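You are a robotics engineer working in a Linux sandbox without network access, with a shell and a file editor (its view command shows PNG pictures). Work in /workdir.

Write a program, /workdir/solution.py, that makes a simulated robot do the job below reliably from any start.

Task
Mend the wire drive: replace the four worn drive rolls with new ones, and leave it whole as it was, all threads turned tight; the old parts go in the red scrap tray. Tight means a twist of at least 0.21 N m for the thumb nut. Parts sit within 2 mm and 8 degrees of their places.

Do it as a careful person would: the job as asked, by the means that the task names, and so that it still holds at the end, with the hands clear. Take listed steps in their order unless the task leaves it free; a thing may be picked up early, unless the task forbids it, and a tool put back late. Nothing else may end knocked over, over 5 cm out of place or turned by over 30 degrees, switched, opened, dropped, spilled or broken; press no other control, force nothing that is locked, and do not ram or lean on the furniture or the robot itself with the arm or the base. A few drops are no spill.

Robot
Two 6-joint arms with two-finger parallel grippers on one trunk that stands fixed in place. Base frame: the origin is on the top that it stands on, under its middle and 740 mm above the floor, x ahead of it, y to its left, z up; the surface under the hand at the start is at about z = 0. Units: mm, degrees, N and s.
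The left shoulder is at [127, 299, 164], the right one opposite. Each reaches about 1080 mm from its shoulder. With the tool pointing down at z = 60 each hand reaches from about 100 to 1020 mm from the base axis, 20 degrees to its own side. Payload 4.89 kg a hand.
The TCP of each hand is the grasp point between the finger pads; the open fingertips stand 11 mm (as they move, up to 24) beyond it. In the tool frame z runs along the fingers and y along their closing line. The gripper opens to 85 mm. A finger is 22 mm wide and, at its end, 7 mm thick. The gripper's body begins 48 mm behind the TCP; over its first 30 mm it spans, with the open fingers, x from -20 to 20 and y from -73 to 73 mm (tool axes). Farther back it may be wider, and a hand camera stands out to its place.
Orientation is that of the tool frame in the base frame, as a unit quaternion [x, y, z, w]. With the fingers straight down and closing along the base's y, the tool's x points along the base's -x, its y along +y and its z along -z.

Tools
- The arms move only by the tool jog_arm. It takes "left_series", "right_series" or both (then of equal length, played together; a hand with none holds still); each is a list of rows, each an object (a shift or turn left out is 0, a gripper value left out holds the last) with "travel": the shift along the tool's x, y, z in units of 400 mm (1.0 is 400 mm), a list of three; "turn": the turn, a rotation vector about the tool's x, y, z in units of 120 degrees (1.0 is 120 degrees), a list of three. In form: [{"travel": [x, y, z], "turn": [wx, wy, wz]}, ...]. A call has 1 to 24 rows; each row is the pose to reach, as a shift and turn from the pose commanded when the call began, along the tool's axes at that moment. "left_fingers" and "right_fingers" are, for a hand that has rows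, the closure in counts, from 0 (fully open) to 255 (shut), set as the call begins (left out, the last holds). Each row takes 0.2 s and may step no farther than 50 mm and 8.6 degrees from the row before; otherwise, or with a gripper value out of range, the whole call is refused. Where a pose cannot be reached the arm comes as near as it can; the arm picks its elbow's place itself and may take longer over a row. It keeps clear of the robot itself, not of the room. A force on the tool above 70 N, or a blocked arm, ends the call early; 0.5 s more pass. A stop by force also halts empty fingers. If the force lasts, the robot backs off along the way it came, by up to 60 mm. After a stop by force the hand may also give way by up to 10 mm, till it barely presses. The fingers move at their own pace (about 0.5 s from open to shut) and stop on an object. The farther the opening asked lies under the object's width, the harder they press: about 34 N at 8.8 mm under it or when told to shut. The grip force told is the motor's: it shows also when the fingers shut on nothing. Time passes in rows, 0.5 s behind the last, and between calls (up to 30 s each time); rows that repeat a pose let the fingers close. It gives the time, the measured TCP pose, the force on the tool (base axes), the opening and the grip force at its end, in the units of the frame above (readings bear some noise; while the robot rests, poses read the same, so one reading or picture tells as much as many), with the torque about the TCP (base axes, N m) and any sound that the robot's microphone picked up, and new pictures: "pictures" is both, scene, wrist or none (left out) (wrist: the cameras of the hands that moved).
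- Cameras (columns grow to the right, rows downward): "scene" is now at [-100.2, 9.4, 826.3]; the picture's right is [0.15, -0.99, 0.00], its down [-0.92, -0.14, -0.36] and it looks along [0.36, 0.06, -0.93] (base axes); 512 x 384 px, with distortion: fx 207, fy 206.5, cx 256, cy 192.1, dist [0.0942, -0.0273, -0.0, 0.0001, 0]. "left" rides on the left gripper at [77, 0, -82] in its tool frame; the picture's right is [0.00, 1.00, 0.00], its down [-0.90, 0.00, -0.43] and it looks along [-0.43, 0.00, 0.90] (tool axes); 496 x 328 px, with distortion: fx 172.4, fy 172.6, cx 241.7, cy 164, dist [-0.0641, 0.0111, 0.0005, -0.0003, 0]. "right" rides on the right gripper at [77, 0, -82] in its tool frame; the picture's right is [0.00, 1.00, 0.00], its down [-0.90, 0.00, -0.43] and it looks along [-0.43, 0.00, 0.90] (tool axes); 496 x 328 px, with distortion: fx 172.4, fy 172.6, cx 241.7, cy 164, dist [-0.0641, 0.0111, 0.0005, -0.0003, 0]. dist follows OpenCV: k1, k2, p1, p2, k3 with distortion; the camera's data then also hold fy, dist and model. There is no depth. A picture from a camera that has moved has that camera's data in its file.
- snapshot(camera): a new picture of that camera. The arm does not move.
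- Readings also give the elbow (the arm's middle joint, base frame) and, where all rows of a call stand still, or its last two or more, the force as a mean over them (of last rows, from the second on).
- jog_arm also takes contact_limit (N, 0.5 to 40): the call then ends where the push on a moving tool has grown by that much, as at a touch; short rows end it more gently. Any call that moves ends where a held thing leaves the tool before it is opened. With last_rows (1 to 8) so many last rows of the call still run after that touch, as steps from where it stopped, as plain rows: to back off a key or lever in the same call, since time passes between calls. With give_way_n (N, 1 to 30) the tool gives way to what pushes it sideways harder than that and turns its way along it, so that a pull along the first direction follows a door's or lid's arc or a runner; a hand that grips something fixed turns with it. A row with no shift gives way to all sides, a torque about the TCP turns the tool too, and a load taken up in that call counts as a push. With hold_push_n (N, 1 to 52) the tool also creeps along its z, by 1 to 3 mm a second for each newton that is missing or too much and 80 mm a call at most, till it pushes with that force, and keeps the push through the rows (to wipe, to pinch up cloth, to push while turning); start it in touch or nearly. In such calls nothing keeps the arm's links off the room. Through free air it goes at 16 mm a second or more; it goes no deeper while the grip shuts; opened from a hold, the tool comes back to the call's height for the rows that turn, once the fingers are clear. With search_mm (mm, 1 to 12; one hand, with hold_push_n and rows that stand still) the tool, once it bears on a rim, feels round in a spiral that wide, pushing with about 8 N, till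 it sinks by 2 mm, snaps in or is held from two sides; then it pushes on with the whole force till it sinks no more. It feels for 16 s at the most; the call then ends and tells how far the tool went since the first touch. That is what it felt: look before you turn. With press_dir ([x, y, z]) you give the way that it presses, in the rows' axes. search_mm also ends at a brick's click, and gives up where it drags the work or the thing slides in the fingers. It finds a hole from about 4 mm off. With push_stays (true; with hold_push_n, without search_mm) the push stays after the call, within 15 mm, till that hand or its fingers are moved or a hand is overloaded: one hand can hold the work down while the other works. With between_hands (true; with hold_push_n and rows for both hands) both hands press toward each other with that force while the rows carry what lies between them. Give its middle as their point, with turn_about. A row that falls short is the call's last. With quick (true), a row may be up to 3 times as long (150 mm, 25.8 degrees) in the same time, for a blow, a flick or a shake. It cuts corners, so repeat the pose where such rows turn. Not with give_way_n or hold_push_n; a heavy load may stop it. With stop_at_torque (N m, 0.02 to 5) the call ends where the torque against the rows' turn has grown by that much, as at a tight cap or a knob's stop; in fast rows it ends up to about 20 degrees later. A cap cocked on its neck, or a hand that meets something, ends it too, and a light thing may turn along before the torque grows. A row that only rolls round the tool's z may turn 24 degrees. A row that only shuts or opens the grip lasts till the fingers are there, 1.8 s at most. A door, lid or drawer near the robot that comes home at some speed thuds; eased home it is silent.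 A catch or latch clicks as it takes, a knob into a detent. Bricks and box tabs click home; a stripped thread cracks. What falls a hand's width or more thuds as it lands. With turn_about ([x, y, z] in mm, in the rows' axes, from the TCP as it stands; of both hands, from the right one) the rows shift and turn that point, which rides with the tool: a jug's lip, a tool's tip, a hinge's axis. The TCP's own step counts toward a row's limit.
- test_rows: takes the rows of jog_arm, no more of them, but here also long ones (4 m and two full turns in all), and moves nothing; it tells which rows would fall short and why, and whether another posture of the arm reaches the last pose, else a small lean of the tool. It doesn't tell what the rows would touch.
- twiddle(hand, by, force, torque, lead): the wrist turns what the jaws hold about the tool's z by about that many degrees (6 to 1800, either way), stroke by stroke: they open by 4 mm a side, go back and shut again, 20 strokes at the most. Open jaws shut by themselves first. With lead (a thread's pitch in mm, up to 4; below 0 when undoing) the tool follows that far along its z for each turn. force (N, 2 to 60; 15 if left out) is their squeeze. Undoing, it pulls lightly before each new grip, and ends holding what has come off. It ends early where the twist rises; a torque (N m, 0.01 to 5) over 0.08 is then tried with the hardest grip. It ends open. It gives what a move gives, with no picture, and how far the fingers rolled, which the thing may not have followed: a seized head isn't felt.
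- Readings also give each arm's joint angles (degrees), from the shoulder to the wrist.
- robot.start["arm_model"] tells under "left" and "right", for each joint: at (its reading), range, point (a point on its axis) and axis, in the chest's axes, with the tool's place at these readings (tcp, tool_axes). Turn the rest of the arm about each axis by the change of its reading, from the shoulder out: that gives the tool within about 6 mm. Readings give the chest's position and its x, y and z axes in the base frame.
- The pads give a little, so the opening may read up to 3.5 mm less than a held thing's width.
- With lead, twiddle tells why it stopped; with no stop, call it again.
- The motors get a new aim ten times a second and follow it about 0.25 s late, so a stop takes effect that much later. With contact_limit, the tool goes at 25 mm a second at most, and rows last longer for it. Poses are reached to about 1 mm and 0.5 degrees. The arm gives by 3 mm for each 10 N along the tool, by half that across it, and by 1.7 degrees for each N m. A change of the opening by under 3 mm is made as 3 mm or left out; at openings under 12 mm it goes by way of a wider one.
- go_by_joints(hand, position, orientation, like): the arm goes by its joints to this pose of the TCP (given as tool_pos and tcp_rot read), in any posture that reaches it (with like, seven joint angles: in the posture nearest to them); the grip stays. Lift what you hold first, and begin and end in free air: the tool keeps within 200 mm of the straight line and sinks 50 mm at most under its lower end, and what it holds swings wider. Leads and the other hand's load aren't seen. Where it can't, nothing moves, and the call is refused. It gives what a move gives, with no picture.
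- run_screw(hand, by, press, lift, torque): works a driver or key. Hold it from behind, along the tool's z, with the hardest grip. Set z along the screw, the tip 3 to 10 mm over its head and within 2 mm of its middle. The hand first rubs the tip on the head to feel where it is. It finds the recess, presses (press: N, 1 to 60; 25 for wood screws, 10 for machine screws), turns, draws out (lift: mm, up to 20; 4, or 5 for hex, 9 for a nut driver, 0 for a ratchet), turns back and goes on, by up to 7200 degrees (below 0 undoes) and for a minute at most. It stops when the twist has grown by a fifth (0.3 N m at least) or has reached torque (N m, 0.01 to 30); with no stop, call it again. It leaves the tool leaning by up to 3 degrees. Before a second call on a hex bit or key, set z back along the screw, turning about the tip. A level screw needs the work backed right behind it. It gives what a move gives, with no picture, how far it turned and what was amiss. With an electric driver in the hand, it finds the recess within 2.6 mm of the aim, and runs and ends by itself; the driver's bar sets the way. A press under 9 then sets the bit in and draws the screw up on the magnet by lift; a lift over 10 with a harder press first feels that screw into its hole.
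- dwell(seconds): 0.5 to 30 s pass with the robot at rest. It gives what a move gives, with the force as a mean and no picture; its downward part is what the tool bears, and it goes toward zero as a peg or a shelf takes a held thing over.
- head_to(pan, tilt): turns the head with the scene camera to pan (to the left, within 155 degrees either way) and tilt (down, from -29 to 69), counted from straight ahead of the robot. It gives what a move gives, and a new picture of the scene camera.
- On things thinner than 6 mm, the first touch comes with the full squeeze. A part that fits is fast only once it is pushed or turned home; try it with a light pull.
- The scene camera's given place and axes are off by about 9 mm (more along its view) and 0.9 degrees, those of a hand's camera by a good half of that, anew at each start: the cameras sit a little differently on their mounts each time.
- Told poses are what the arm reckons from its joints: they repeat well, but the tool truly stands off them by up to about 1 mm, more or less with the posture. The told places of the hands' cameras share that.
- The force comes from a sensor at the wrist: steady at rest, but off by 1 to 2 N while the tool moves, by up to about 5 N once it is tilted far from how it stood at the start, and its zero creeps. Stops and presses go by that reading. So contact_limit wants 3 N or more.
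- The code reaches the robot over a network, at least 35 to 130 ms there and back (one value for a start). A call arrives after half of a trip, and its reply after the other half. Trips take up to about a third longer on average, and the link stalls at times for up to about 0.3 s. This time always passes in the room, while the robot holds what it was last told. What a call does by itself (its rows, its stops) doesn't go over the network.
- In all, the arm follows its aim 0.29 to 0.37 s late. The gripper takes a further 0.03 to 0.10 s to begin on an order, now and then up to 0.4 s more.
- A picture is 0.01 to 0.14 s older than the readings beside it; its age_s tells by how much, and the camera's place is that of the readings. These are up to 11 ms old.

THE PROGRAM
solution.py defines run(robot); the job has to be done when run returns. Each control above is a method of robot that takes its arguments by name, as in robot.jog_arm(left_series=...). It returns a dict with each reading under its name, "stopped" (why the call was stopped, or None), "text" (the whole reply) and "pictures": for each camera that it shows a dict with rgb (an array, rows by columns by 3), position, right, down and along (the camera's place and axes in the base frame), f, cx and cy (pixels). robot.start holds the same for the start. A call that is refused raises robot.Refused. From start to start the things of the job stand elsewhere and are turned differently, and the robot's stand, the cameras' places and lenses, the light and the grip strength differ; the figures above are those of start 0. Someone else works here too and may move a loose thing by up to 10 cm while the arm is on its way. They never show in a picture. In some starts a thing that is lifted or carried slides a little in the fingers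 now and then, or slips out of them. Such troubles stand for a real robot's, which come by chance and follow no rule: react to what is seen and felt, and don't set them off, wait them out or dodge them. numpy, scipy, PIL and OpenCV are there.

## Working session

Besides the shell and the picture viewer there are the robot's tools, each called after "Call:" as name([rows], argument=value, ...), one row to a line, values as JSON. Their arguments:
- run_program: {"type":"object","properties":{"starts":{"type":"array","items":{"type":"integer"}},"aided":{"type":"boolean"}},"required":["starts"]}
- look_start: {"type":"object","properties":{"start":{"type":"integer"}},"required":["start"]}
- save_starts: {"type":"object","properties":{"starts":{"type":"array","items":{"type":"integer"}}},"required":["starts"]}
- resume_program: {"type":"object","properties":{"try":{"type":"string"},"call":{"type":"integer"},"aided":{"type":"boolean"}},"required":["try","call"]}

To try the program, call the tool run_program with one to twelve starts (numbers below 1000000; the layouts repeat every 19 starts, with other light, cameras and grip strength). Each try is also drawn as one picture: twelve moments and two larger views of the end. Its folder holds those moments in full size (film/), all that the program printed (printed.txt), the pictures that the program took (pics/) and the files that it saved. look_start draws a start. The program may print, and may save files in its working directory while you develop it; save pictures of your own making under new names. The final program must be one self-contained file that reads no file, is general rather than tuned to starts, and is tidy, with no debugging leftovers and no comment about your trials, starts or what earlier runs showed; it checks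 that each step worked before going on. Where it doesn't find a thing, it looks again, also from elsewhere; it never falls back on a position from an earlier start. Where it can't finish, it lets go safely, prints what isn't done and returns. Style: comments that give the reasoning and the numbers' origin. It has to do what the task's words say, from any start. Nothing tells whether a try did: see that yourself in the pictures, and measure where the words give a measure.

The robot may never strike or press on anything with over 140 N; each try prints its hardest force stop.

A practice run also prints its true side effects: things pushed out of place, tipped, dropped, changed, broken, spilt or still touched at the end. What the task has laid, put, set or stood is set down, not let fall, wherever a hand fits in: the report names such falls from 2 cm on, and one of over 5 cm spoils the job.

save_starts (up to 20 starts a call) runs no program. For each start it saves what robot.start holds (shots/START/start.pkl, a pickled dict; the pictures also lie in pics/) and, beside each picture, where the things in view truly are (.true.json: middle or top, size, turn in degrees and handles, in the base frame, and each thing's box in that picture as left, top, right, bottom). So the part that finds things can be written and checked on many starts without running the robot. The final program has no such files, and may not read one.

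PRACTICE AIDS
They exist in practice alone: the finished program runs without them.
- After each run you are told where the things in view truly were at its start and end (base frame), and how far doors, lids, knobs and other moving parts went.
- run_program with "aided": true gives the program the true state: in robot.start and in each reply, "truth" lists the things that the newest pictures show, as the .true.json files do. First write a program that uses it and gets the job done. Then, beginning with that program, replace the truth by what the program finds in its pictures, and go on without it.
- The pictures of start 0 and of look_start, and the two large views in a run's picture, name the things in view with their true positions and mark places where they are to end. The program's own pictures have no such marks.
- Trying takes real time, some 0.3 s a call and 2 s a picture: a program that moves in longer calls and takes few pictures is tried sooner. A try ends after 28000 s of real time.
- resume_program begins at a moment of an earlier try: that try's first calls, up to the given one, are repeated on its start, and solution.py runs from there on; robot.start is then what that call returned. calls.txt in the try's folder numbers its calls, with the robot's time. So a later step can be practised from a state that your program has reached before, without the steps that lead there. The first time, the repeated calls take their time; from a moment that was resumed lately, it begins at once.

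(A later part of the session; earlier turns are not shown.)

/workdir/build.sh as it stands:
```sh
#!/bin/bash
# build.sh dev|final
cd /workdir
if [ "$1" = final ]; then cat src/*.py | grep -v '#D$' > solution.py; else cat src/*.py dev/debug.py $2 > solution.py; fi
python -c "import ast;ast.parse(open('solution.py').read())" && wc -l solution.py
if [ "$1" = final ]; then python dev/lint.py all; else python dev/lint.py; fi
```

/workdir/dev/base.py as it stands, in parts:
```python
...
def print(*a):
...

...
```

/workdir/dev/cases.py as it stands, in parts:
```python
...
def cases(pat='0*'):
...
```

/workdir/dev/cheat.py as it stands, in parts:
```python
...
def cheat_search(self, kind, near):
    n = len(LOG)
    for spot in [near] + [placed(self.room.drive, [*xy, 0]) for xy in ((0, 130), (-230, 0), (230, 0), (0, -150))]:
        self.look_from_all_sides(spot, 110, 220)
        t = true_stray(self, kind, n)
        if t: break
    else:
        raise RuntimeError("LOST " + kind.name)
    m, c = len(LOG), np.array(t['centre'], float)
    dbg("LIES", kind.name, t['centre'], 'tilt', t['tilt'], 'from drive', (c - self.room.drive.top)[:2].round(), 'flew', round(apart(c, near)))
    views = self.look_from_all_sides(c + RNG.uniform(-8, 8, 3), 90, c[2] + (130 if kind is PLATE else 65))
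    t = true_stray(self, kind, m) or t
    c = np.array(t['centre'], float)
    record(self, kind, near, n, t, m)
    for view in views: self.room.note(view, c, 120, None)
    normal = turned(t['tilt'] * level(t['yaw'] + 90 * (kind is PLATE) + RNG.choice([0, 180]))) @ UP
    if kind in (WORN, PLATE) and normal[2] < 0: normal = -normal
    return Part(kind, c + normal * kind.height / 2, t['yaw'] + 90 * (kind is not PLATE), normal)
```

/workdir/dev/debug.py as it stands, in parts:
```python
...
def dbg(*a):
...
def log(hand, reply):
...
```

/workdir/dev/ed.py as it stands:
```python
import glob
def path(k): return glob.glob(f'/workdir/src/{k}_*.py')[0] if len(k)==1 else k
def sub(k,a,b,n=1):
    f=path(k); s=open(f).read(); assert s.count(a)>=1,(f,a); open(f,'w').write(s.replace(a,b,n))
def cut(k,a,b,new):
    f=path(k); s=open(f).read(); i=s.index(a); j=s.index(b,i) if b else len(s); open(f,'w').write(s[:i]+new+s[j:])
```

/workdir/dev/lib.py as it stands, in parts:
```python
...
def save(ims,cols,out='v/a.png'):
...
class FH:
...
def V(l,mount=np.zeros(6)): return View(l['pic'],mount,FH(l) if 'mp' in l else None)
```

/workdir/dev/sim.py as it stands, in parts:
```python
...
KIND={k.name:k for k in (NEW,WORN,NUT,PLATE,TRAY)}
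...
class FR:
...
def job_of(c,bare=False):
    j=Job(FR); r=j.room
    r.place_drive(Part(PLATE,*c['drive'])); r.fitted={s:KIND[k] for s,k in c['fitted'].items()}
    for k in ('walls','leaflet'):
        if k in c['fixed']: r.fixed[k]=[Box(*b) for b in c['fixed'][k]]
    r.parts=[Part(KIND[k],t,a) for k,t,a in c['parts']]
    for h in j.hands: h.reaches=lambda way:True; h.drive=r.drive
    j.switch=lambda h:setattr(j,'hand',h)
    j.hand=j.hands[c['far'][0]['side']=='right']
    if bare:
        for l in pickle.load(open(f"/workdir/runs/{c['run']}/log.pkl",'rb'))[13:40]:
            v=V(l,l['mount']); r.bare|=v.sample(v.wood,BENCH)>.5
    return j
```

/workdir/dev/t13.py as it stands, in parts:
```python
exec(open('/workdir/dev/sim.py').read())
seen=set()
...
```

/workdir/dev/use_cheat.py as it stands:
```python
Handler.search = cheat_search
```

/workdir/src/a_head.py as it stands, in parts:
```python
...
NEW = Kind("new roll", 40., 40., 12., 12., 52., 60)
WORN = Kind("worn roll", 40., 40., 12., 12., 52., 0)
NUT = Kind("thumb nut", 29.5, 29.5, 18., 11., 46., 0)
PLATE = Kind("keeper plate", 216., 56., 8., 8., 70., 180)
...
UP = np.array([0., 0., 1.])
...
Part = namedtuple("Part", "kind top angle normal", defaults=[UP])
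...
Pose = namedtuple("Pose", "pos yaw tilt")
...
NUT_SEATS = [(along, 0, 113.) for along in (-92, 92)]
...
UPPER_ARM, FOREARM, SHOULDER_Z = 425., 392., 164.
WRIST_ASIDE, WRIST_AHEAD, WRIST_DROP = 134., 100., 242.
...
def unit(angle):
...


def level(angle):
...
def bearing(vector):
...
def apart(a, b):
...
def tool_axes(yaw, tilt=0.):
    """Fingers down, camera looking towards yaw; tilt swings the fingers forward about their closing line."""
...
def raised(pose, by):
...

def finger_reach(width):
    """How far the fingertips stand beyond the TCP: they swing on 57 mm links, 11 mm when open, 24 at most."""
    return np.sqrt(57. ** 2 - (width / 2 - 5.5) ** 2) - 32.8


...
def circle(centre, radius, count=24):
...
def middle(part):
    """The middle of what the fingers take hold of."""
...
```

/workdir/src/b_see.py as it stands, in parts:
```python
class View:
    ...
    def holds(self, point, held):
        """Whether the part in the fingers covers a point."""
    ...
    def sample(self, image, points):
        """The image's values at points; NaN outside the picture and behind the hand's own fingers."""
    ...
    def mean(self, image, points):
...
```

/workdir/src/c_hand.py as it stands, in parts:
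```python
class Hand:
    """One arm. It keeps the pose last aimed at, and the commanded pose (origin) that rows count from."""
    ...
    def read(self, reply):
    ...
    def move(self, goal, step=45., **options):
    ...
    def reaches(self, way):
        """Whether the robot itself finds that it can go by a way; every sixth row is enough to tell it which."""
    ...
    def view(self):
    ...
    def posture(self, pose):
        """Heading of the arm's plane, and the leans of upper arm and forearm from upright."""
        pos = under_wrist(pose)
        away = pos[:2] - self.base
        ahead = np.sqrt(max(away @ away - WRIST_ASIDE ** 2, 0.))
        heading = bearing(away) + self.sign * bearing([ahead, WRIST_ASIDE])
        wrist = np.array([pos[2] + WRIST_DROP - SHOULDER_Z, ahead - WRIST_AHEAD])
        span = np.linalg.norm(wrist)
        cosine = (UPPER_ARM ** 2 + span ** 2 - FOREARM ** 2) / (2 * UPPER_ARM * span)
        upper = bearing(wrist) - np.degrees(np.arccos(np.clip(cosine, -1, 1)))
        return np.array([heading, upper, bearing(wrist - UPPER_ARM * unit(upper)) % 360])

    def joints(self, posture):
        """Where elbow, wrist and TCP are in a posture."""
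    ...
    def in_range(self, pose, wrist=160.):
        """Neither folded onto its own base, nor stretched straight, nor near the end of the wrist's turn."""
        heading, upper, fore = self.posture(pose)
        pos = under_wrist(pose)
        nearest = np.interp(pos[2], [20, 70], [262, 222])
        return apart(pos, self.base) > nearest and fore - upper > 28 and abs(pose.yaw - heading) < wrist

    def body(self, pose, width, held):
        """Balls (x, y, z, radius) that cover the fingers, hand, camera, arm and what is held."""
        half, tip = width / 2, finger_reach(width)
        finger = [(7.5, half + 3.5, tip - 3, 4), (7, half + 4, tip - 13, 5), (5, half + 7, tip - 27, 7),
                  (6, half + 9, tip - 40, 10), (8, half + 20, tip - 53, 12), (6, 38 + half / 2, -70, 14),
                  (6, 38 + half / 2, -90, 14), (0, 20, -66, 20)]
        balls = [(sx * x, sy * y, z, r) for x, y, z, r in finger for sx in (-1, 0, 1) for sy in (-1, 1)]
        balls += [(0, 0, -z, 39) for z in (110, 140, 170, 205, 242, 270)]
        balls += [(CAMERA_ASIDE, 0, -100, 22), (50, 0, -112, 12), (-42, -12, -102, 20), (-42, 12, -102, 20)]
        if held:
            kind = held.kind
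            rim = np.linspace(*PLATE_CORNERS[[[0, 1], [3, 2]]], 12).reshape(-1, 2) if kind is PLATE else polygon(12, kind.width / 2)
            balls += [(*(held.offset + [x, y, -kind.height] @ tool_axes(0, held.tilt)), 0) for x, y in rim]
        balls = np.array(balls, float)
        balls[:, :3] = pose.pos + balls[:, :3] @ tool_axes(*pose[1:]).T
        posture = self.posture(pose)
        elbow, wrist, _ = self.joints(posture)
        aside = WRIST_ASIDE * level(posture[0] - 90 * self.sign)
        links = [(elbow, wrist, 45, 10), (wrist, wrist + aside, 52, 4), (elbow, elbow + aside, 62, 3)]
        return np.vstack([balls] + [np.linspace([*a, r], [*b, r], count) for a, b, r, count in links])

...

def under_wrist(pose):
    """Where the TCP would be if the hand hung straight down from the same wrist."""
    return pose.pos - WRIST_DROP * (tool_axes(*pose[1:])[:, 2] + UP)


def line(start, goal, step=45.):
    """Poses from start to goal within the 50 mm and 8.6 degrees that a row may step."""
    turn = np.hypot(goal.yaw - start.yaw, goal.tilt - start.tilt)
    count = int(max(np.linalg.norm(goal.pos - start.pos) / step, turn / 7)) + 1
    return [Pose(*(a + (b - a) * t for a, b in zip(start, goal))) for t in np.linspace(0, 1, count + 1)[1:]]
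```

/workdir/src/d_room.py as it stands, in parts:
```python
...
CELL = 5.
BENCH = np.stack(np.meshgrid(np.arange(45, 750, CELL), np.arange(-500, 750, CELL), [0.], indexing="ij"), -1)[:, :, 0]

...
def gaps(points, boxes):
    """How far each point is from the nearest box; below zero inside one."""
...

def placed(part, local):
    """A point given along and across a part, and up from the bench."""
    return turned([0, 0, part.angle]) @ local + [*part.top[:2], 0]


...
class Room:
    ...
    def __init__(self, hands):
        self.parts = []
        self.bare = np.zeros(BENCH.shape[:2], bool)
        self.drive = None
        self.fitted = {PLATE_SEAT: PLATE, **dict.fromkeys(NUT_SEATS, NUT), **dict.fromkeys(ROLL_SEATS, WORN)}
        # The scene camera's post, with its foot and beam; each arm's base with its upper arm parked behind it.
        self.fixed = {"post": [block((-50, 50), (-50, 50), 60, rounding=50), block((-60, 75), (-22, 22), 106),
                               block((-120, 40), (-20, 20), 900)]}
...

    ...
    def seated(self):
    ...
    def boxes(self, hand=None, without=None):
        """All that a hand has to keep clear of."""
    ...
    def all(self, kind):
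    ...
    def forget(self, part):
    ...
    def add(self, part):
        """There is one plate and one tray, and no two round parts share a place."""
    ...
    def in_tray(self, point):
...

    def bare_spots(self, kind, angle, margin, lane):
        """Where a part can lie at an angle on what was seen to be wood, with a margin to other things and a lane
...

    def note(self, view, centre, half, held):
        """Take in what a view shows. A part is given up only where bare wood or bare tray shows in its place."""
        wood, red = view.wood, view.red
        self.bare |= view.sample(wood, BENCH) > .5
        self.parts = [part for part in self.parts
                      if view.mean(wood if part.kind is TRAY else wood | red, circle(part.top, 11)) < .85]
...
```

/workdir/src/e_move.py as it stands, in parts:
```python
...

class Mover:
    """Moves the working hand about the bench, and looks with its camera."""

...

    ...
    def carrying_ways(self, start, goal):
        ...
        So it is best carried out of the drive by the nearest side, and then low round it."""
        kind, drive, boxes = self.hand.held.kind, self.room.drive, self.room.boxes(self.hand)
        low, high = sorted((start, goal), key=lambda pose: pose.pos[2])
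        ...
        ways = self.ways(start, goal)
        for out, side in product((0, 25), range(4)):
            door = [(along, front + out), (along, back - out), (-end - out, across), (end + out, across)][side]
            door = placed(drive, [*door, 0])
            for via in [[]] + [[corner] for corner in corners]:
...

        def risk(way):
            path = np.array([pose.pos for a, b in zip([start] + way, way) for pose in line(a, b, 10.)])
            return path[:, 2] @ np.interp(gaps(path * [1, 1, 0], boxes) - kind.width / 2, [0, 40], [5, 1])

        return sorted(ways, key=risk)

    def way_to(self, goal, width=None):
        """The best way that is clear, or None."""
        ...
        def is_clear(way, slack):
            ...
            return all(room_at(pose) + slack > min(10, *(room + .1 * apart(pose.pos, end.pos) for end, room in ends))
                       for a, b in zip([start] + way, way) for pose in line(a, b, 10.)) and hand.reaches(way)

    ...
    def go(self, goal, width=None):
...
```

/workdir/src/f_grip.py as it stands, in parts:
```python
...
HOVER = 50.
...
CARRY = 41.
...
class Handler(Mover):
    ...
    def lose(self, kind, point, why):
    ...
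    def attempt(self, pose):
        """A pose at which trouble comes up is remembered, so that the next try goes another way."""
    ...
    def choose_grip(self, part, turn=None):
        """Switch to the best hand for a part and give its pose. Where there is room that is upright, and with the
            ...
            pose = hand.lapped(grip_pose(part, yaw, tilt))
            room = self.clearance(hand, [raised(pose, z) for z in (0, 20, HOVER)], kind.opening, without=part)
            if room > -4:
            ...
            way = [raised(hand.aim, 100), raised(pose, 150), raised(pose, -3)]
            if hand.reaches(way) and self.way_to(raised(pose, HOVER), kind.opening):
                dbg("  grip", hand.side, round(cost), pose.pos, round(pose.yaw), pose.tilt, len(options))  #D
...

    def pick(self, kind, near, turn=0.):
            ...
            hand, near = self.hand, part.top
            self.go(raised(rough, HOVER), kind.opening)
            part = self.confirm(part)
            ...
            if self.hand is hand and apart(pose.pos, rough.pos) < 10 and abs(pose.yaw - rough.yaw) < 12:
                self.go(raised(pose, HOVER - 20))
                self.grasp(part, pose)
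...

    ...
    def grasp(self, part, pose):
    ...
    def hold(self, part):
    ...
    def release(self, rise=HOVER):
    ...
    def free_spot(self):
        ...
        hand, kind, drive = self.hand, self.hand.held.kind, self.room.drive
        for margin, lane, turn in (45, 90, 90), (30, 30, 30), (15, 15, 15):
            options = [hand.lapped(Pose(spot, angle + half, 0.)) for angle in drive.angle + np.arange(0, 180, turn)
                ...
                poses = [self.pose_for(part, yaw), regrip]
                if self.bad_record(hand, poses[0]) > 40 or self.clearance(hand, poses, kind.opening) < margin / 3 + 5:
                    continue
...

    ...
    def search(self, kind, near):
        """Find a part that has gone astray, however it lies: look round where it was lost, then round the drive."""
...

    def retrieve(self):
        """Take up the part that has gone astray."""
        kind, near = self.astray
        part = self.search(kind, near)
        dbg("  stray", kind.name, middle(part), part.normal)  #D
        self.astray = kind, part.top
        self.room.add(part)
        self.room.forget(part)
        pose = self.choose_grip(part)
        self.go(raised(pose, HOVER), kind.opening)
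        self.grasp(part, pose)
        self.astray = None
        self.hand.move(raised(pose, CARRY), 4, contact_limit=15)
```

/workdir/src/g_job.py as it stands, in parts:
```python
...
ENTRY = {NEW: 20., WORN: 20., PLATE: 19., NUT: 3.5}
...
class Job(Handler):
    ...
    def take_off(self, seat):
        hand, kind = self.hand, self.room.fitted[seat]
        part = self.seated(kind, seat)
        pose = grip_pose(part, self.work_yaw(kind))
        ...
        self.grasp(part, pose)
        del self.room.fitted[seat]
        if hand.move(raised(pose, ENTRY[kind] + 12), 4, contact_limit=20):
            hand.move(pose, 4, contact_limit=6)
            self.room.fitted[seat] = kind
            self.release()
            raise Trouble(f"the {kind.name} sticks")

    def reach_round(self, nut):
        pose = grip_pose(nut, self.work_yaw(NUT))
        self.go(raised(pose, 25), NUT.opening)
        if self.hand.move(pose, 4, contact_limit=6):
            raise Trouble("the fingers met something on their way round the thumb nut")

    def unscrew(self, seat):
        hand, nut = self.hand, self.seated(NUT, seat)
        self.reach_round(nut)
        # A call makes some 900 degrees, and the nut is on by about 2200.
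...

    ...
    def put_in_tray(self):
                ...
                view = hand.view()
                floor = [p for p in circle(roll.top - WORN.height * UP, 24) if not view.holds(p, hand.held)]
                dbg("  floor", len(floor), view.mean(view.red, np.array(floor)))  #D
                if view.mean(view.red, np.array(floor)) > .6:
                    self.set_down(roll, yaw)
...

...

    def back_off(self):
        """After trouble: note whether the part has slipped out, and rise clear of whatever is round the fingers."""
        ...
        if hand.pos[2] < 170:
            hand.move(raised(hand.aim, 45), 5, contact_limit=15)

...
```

View /workdir/v/a.png

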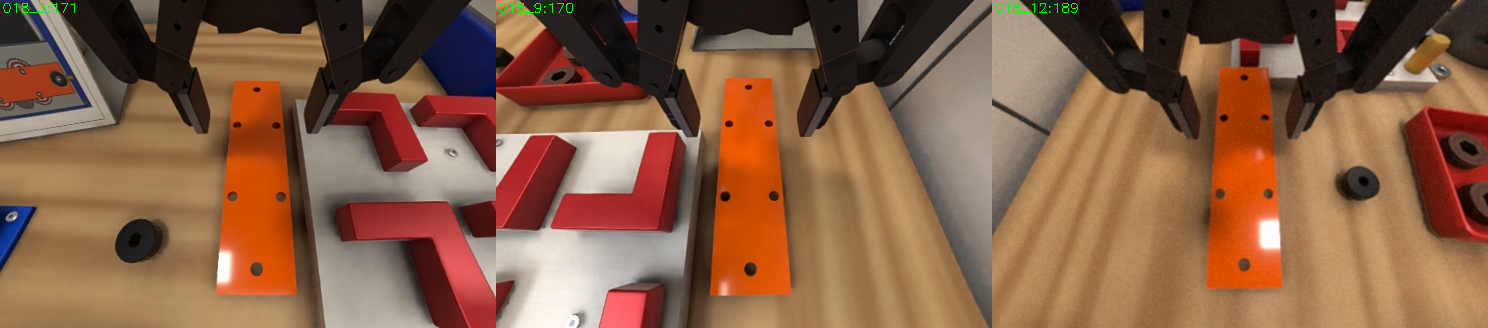

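```bash
cd /workdir && cat > /tmp/e.py <<'E'
import sys; sys.path.insert(0,'dev')
from ed import *
# arm model
sub('c','''        pos = under_wrist(pose)
        away = pos[:2] - self.base
''','''        wrist = backed(pose, WRIST_DROP).pos
        away, hand = wrist[:2] - self.base, pose.pos - wrist
''')
sub('c','''        wrist = np.array([pos[2] + WRIST_DROP - SHOULDER_Z, ahead - WRIST_AHEAD])
''','''        wrist = [wrist[2] - SHOULDER_Z, ahead] - WRIST_AHEAD * unit(bearing([hand @ level(heading), -hand[2]]))
''')
cut('c','        heading, upper, fore = self.posture(pose)\n        pos = under','    def body(','''        heading, upper, fore = posture = self.posture(pose)
        hanging = self.joints(posture)[2]
        folded = apart(hanging, self.base) < np.interp(hanging[2], [20, 70], [262, 222]) or apart(pose.pos, self.base) < 175
        return not folded and fore - upper > 28 and abs(pose.yaw - heading) < wrist

''')
sub('c','''(wrist, wrist + aside, 52, 4), (elbow, elbow + aside, 62, 3)]''','''(wrist, wrist + aside, 58, 4), (elbow, elbow + aside, 62, 3),
                 (wrist + aside, backed(pose, WRIST_DROP).pos, 42, 4)]''')
cut('c','def under_wrist','def line(','')
sub('a','def finger_reach','''def backed(pose, by):
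    return pose._replace(pos=pose.pos - by * tool_axes(*pose[1:])[:, 2])


def finger_reach''')
# open space
cut('d','    def bare_spots(','    def note(','''    def open_space(self, points):
        """How far places on the bench are from anything that is known, or that wasn't seen to be wood."""
        wood = ndimage.map_coordinates(self.bare, (points - BENCH[0, 0])[:, :2].T / CELL, order=1)
        return np.minimum(wood, gaps(points * [1, 1, 0], self.boxes()))

    def bare_spots(self, kind, angle, margin, lane):
        """Where a part can lie at an angle, with a margin to other things and a lane round the drive."""
        spots = BENCH[::3, ::3].reshape(-1, 3)
        for shift in spine(kind, angle):
            spare = np.minimum(self.open_space(spots + shift) - margin, gaps(spots + shift, self.fixed["drive"]) - lane)
            spots = spots[spare > kind.width / 2]
        return [spot for spot in spots if not self.in_tray(spot)]

''')
sub('d','def placed(','''def spine(kind, angle):
    """Offsets from a part's middle at which discs of its width about cover it."""
    return np.outer(np.unique(np.linspace(-.5, .5, 7) * (kind.length - kind.width)), level(angle))


def placed(''')
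sub('d','self.bare = np.zeros(BENCH.shape[:2], bool)','# For each point of the bench: how far round it all has been seen to be wood.\n        self.bare = np.zeros(BENCH.shape[:2])')
sub('d','''        self.bare |= view.sample(wood, BENCH) > .5
''','''        steep = np.linalg.norm(BENCH - view.eye, axis=-1) < 1.7 * view.eye[2]
        bare = (self.bare > 0) | (view.sample(wood, BENCH) > .5) & steep
        self.bare = CELL * ndimage.distance_transform_edt(np.pad(bare, 1))[1:-1, 1:-1]
''')
sub('d','np.arange(45, 750, CELL)','np.arange(20, 750, CELL)')
sub('f','(45, 90, 90), (30, 30, 30), (15, 15, 15)','(50, 90, 45), (35, 70, 30), (25, 25, 15)')
sub('f','< margin / 3 + 5:','< margin / 3:')
sub('e','''        for out, side in product((0, 25), range(4)):
            door = [(along, front + out), (along, back - out), (-end - out, across), (end + out, across)][side]
''','''        for out, side in product((0, 20, 45), range(3)):
            door = [(along, front + out), (-end - out, across), (end + out, across)][side]
''')
cut('e','            path = np.array([pose.pos for a','        return sorted(ways','''            path = np.vstack([pose.pos + spine(kind, pose.yaw)[::3] for pose in along_way(start, way, 15.)])
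            space = self.room.open_space(path) - kind.width / 2
            return path[:, 2] @ np.interp(space, [0, kind.width + 10], [5, 1])

''')
sub('e','kind, drive, boxes = self.hand.held.kind, self.room.drive, self.room.boxes(self.hand)','kind, drive = self.hand.held.kind, self.room.drive')
sub('e','for a, b in zip([start] + way, way) for pose in line(a, b, 10.)) and hand.reaches(way)','for pose in along_way(start, way, 10.)) and hand.reaches(way)')
sub('e','class Mover:','''def along_way(start, way, step):
    return (pose for a, b in zip([start] + way, way) for pose in line(a, b, step))


class Mover:''')
# approach along the fingers
sub('f','[raised(pose, z) for z in (0, 20, HOVER)]','[backed(pose, by) for by in (0, 20, HOVER)]')
sub('f','self.way_to(raised(pose, HOVER), kind.opening)','self.way_to(backed(pose, HOVER), kind.opening)')
sub('f','self.go(raised(rough, HOVER), kind.opening)','self.go(backed(rough, HOVER), kind.opening)')
sub('f','self.go(raised(pose, HOVER - 20))','self.go(backed(pose, HOVER - 20))')
cut('f','    def retrieve(self):',None,'')
s=open(path('f')).read().rstrip()+'\n'; open(path('f'),'w').write(s)
cut('g','        del self.room.fitted[seat]\n        if hand.move(raised(pose, ENTRY','    def reach_round','''        del self.room.fitted[seat]
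        self.draw_out(pose, ENTRY[kind] + 12)

    def draw_out(self, pose, by):
        hand, kind = self.hand, self.hand.held.kind
        if hand.move(backed(pose, by), 4, contact_limit=20):
            with self.attempt(pose):
                hand.move(pose, 4, contact_limit=6)
                self.release()
                raise self.lose(kind, pose.pos, "sticks")

''')
sub('g','        hand, kind = self.hand, self.room.fitted[seat]\n','        kind = self.room.fitted[seat]\n')
sub('g','''    def unscrew(self, seat):
        hand, nut = self.hand, self.seated(NUT, seat)
        self.reach_round(nut)''','''    def unscrew(self, seat, high=0.):
        hand, nut = self.hand, self.seated(NUT, seat)
        self.reach_round(nut._replace(top=nut.top + high * UP))''')
sub('g','''        del self.room.fitted[seat]
        self.hold(nut''','''        self.room.fitted.pop(seat, None)
        self.hold(nut''')
sub('g','    def back_off(self):','''    def retrieve(self):
        """Take up the part that has gone astray. A nut that has fallen onto a stud may have caught its thread."""
        kind, near = self.astray
        part = self.search(kind, near)
        if part:
            dbg("  stray", kind.name, middle(part), part.normal)  #D
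            self.astray = kind, part.top
            studs = [seat for seat in NUT_SEATS if np.linalg.norm((part.top - self.seated(NUT, seat).top) / [1, 1, 4]) < 4]
            if kind is NUT and studs:
                self.unscrew(studs[0], part.top[2] - studs[0][2])
            else:
                pose = self.choose_grip(part)
                self.go(backed(pose, HOVER), kind.opening)
                self.grasp(part, pose)
                self.draw_out(pose, CARRY)
        self.astray = None

    def back_off(self):''')
sub('g','hand.move(raised(hand.aim, 45), 5, contact_limit=15)','hand.move(backed(hand.aim, 45), 5, contact_limit=15)')
sub('g','''                floor = [p for p in circle(roll.top - WORN.height * UP, 24) if not view.holds(p, hand.held)]
                dbg("  floor", len(floor), view.mean(view.red, np.array(floor)))  #D
                if view.mean(view.red, np.array(floor)) > .6:''','''                floor = [p for p in circle(roll.top - WORN.height * UP, 28) if not view.holds(p, hand.held)]
                dbg("  floor", len(floor), floor and view.mean(view.red, np.array(floor)))  #D
                if floor and view.mean(view.red, np.array(floor)) > .6:''')
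sub('dev/cheat.py','    return Part(kind, c + normal * kind.height / 2, t[\'yaw\'] + 90 * (kind is not PLATE), normal)','    part = Part(kind, c + normal * kind.height / 2, t[\'yaw\'] + 90 * (kind is not PLATE), normal)\n    self.room.add(part); self.room.forget(part)\n    return part')
sub('dev/sim.py',"r.bare|=v.sample(v.wood,BENCH)>.5","r.bare=CELL*ndimage.distance_transform_edt(np.pad((r.bare>0)|(v.sample(v.wood,BENCH)>.5)&(np.linalg.norm(BENCH-v.eye,axis=-1)<1.7*v.eye[2]),1))[1:-1,1:-1]")
E
python /tmp/e.py && ./build.sh dev "dev/cheat.py dev/use_cheat.py"
cat > dev/t14.py <<'E'
exec(open('/workdir/dev/sim.py').read())
h=Hand(FR,'right'); p=h.posture(Pose(np.array([236.4,289.1,69.]),90,45)); print(p,p[2]-p[1],h.joints(p))
import matplotlib; matplotlib.use('Agg'); import matplotlib.pyplot as plt
C=cases(); print(len(C)); S={}
for c in C:
    t=c['t']; k=KIND[c['kind']]
    if t['tilt'] not in (0,180) or k is PLATE: continue
    top=np.array(t['centre'],float)+UP*k.height/2
    if k is NUT and t['tilt']: top[2]-=7
    for l in c['close']+c['far'][-4:]:
        v=V(l,l['mount']); sm=cv2.GaussianBlur(v.rgb,(0,0),.8); ref=np.median(v.rgb[v.wood][:,1]) if v.wood.any() else 100
        for nm,pts in ((c['kind']+(' f' if t['tilt'] and k is NEW else ''),circle(top,11.5 if k is NUT else 14.7,8)),('around',circle(top*[1,1,0],32,8))):
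            if nm=='around' and top[2]>25: continue
            x=np.array([v.sample(sm[...,i],pts) for i in range(3)]).T; x=x[np.isfinite(x).all(1)]+8
            S.setdefault(nm,[]).append(np.column_stack([np.log(x[:,0]/x[:,1]),np.log(x[:,1]/x[:,2]),np.log(x[:,1]/ref)]))
f,a=plt.subplots(1,2,figsize=(12,5.5))
for nm in sorted(S):
    x=np.vstack(S[nm]); a[0].plot(x[:,0],x[:,1],'.',ms=2,label=nm); a[1].plot(x[:,0]-x[:,1],x[:,2],'.',ms=2)
a[0].legend(); a[0].set_xlim(-.4,1.2);a[0].set_ylim(-.5,.7);a[0].grid();a[1].grid();a[1].set_xlim(-.4,1.2); plt.tight_layout(); plt.savefig('v/a.png',dpi=90)
E
python dev/t14.py
```

```text
1519 solution.py
undefined suspects search
undefined fit_stray search
[ 58.16  37.27 146.48] 109.20645397877512 [[ 195.81 -201.35  502.19]
 [ 310.02  -17.46  175.38]
 [ 248.95  138.19  -66.62]]Traceback (most recent call last):
  File "/workdir/dev/t14.py", line 3, in <module>
    import matplotlib; matplotlib.use('Agg'); import matplotlib.pyplot as plt
    ^^^^^^^^^^^^^^^^^
ModuleNotFoundError: No module named 'matplotlib'
```

View /workdir/v/a.png

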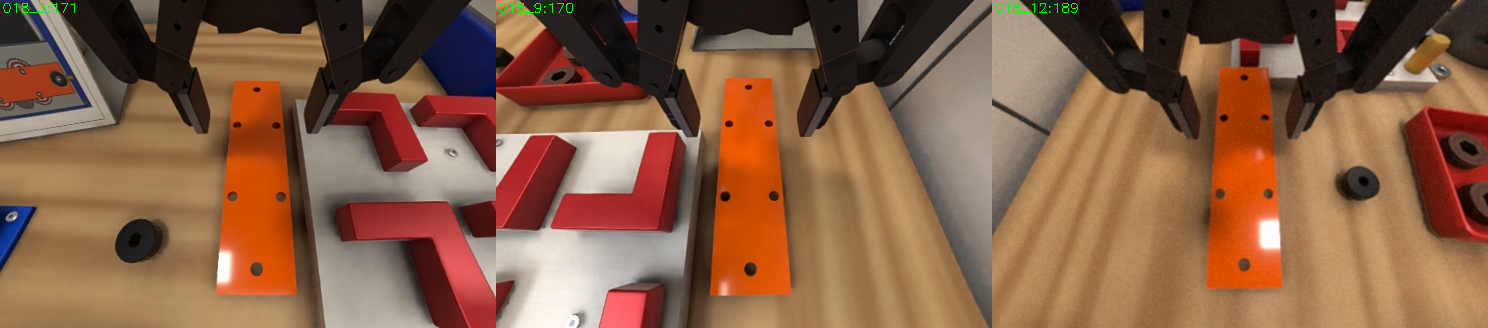

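```bash
cd /workdir && python - <<'E'
s=open('dev/t14.py').read()
s=s.replace("import matplotlib; matplotlib.use('Agg'); import matplotlib.pyplot as plt\n","")
s=s[:s.index("f,a=plt")]+'''
A=np.full((480,1280,3),255,np.uint8)
for g in np.arange(-.4,1.2,.2):
    for o in (0,640): cv2.line(A,(int(o+(g+.4)*400),0),(int(o+(g+.4)*400),480),(220,220,220)); cv2.putText(A,'%.1f'%g,(int(o+(g+.4)*400),475),0,.4,(0,0,0))
for g in np.arange(-.4,.7,.2): cv2.line(A,(0,int((.7-g)*400)),(640,int((.7-g)*400)),(220,220,220)); cv2.putText(A,'%.1f'%g,(0,int((.7-g)*400)),0,.4,(0,0,0))
for g in np.arange(-2.5,1.1,.5): cv2.line(A,(640,int((1.2-g)*120)),(1280,int((1.2-g)*120)),(220,220,220)); cv2.putText(A,'%.1f'%g,(640,int((1.2-g)*120)),0,.4,(0,0,0))
for nm,col in zip(sorted(S),[(200,200,0),(255,0,0),(0,0,255),(0,0,0),(0,170,0)]):
    x=np.vstack(S[nm]); print(nm,col,len(x))
    for a,b,l in x:
        cv2.circle(A,(int((min(a,1.15)+.4)*400),int((.7-b)*400)),1,col); cv2.circle(A,(640+int(max(a-b+.4,0)*400),int((1.2-l)*120)),1,col)
save([A],1)
'''
open('dev/t14.py','w').write(s)
E
python dev/t14.py
```

```text
[ 58.16  37.27 146.48] 109.20645397877512 [[ 195.81 -201.35  502.19]
 [ 310.02  -17.46  175.38]
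 [ 248.95  138.19  -66.62]]
182
around (200, 200, 0) 6442
new roll (255, 0, 0) 1847
new roll f (0, 0, 255) 656
thumb nut (0, 0, 0) 1671
worn roll (0, 170, 0) 3392
```

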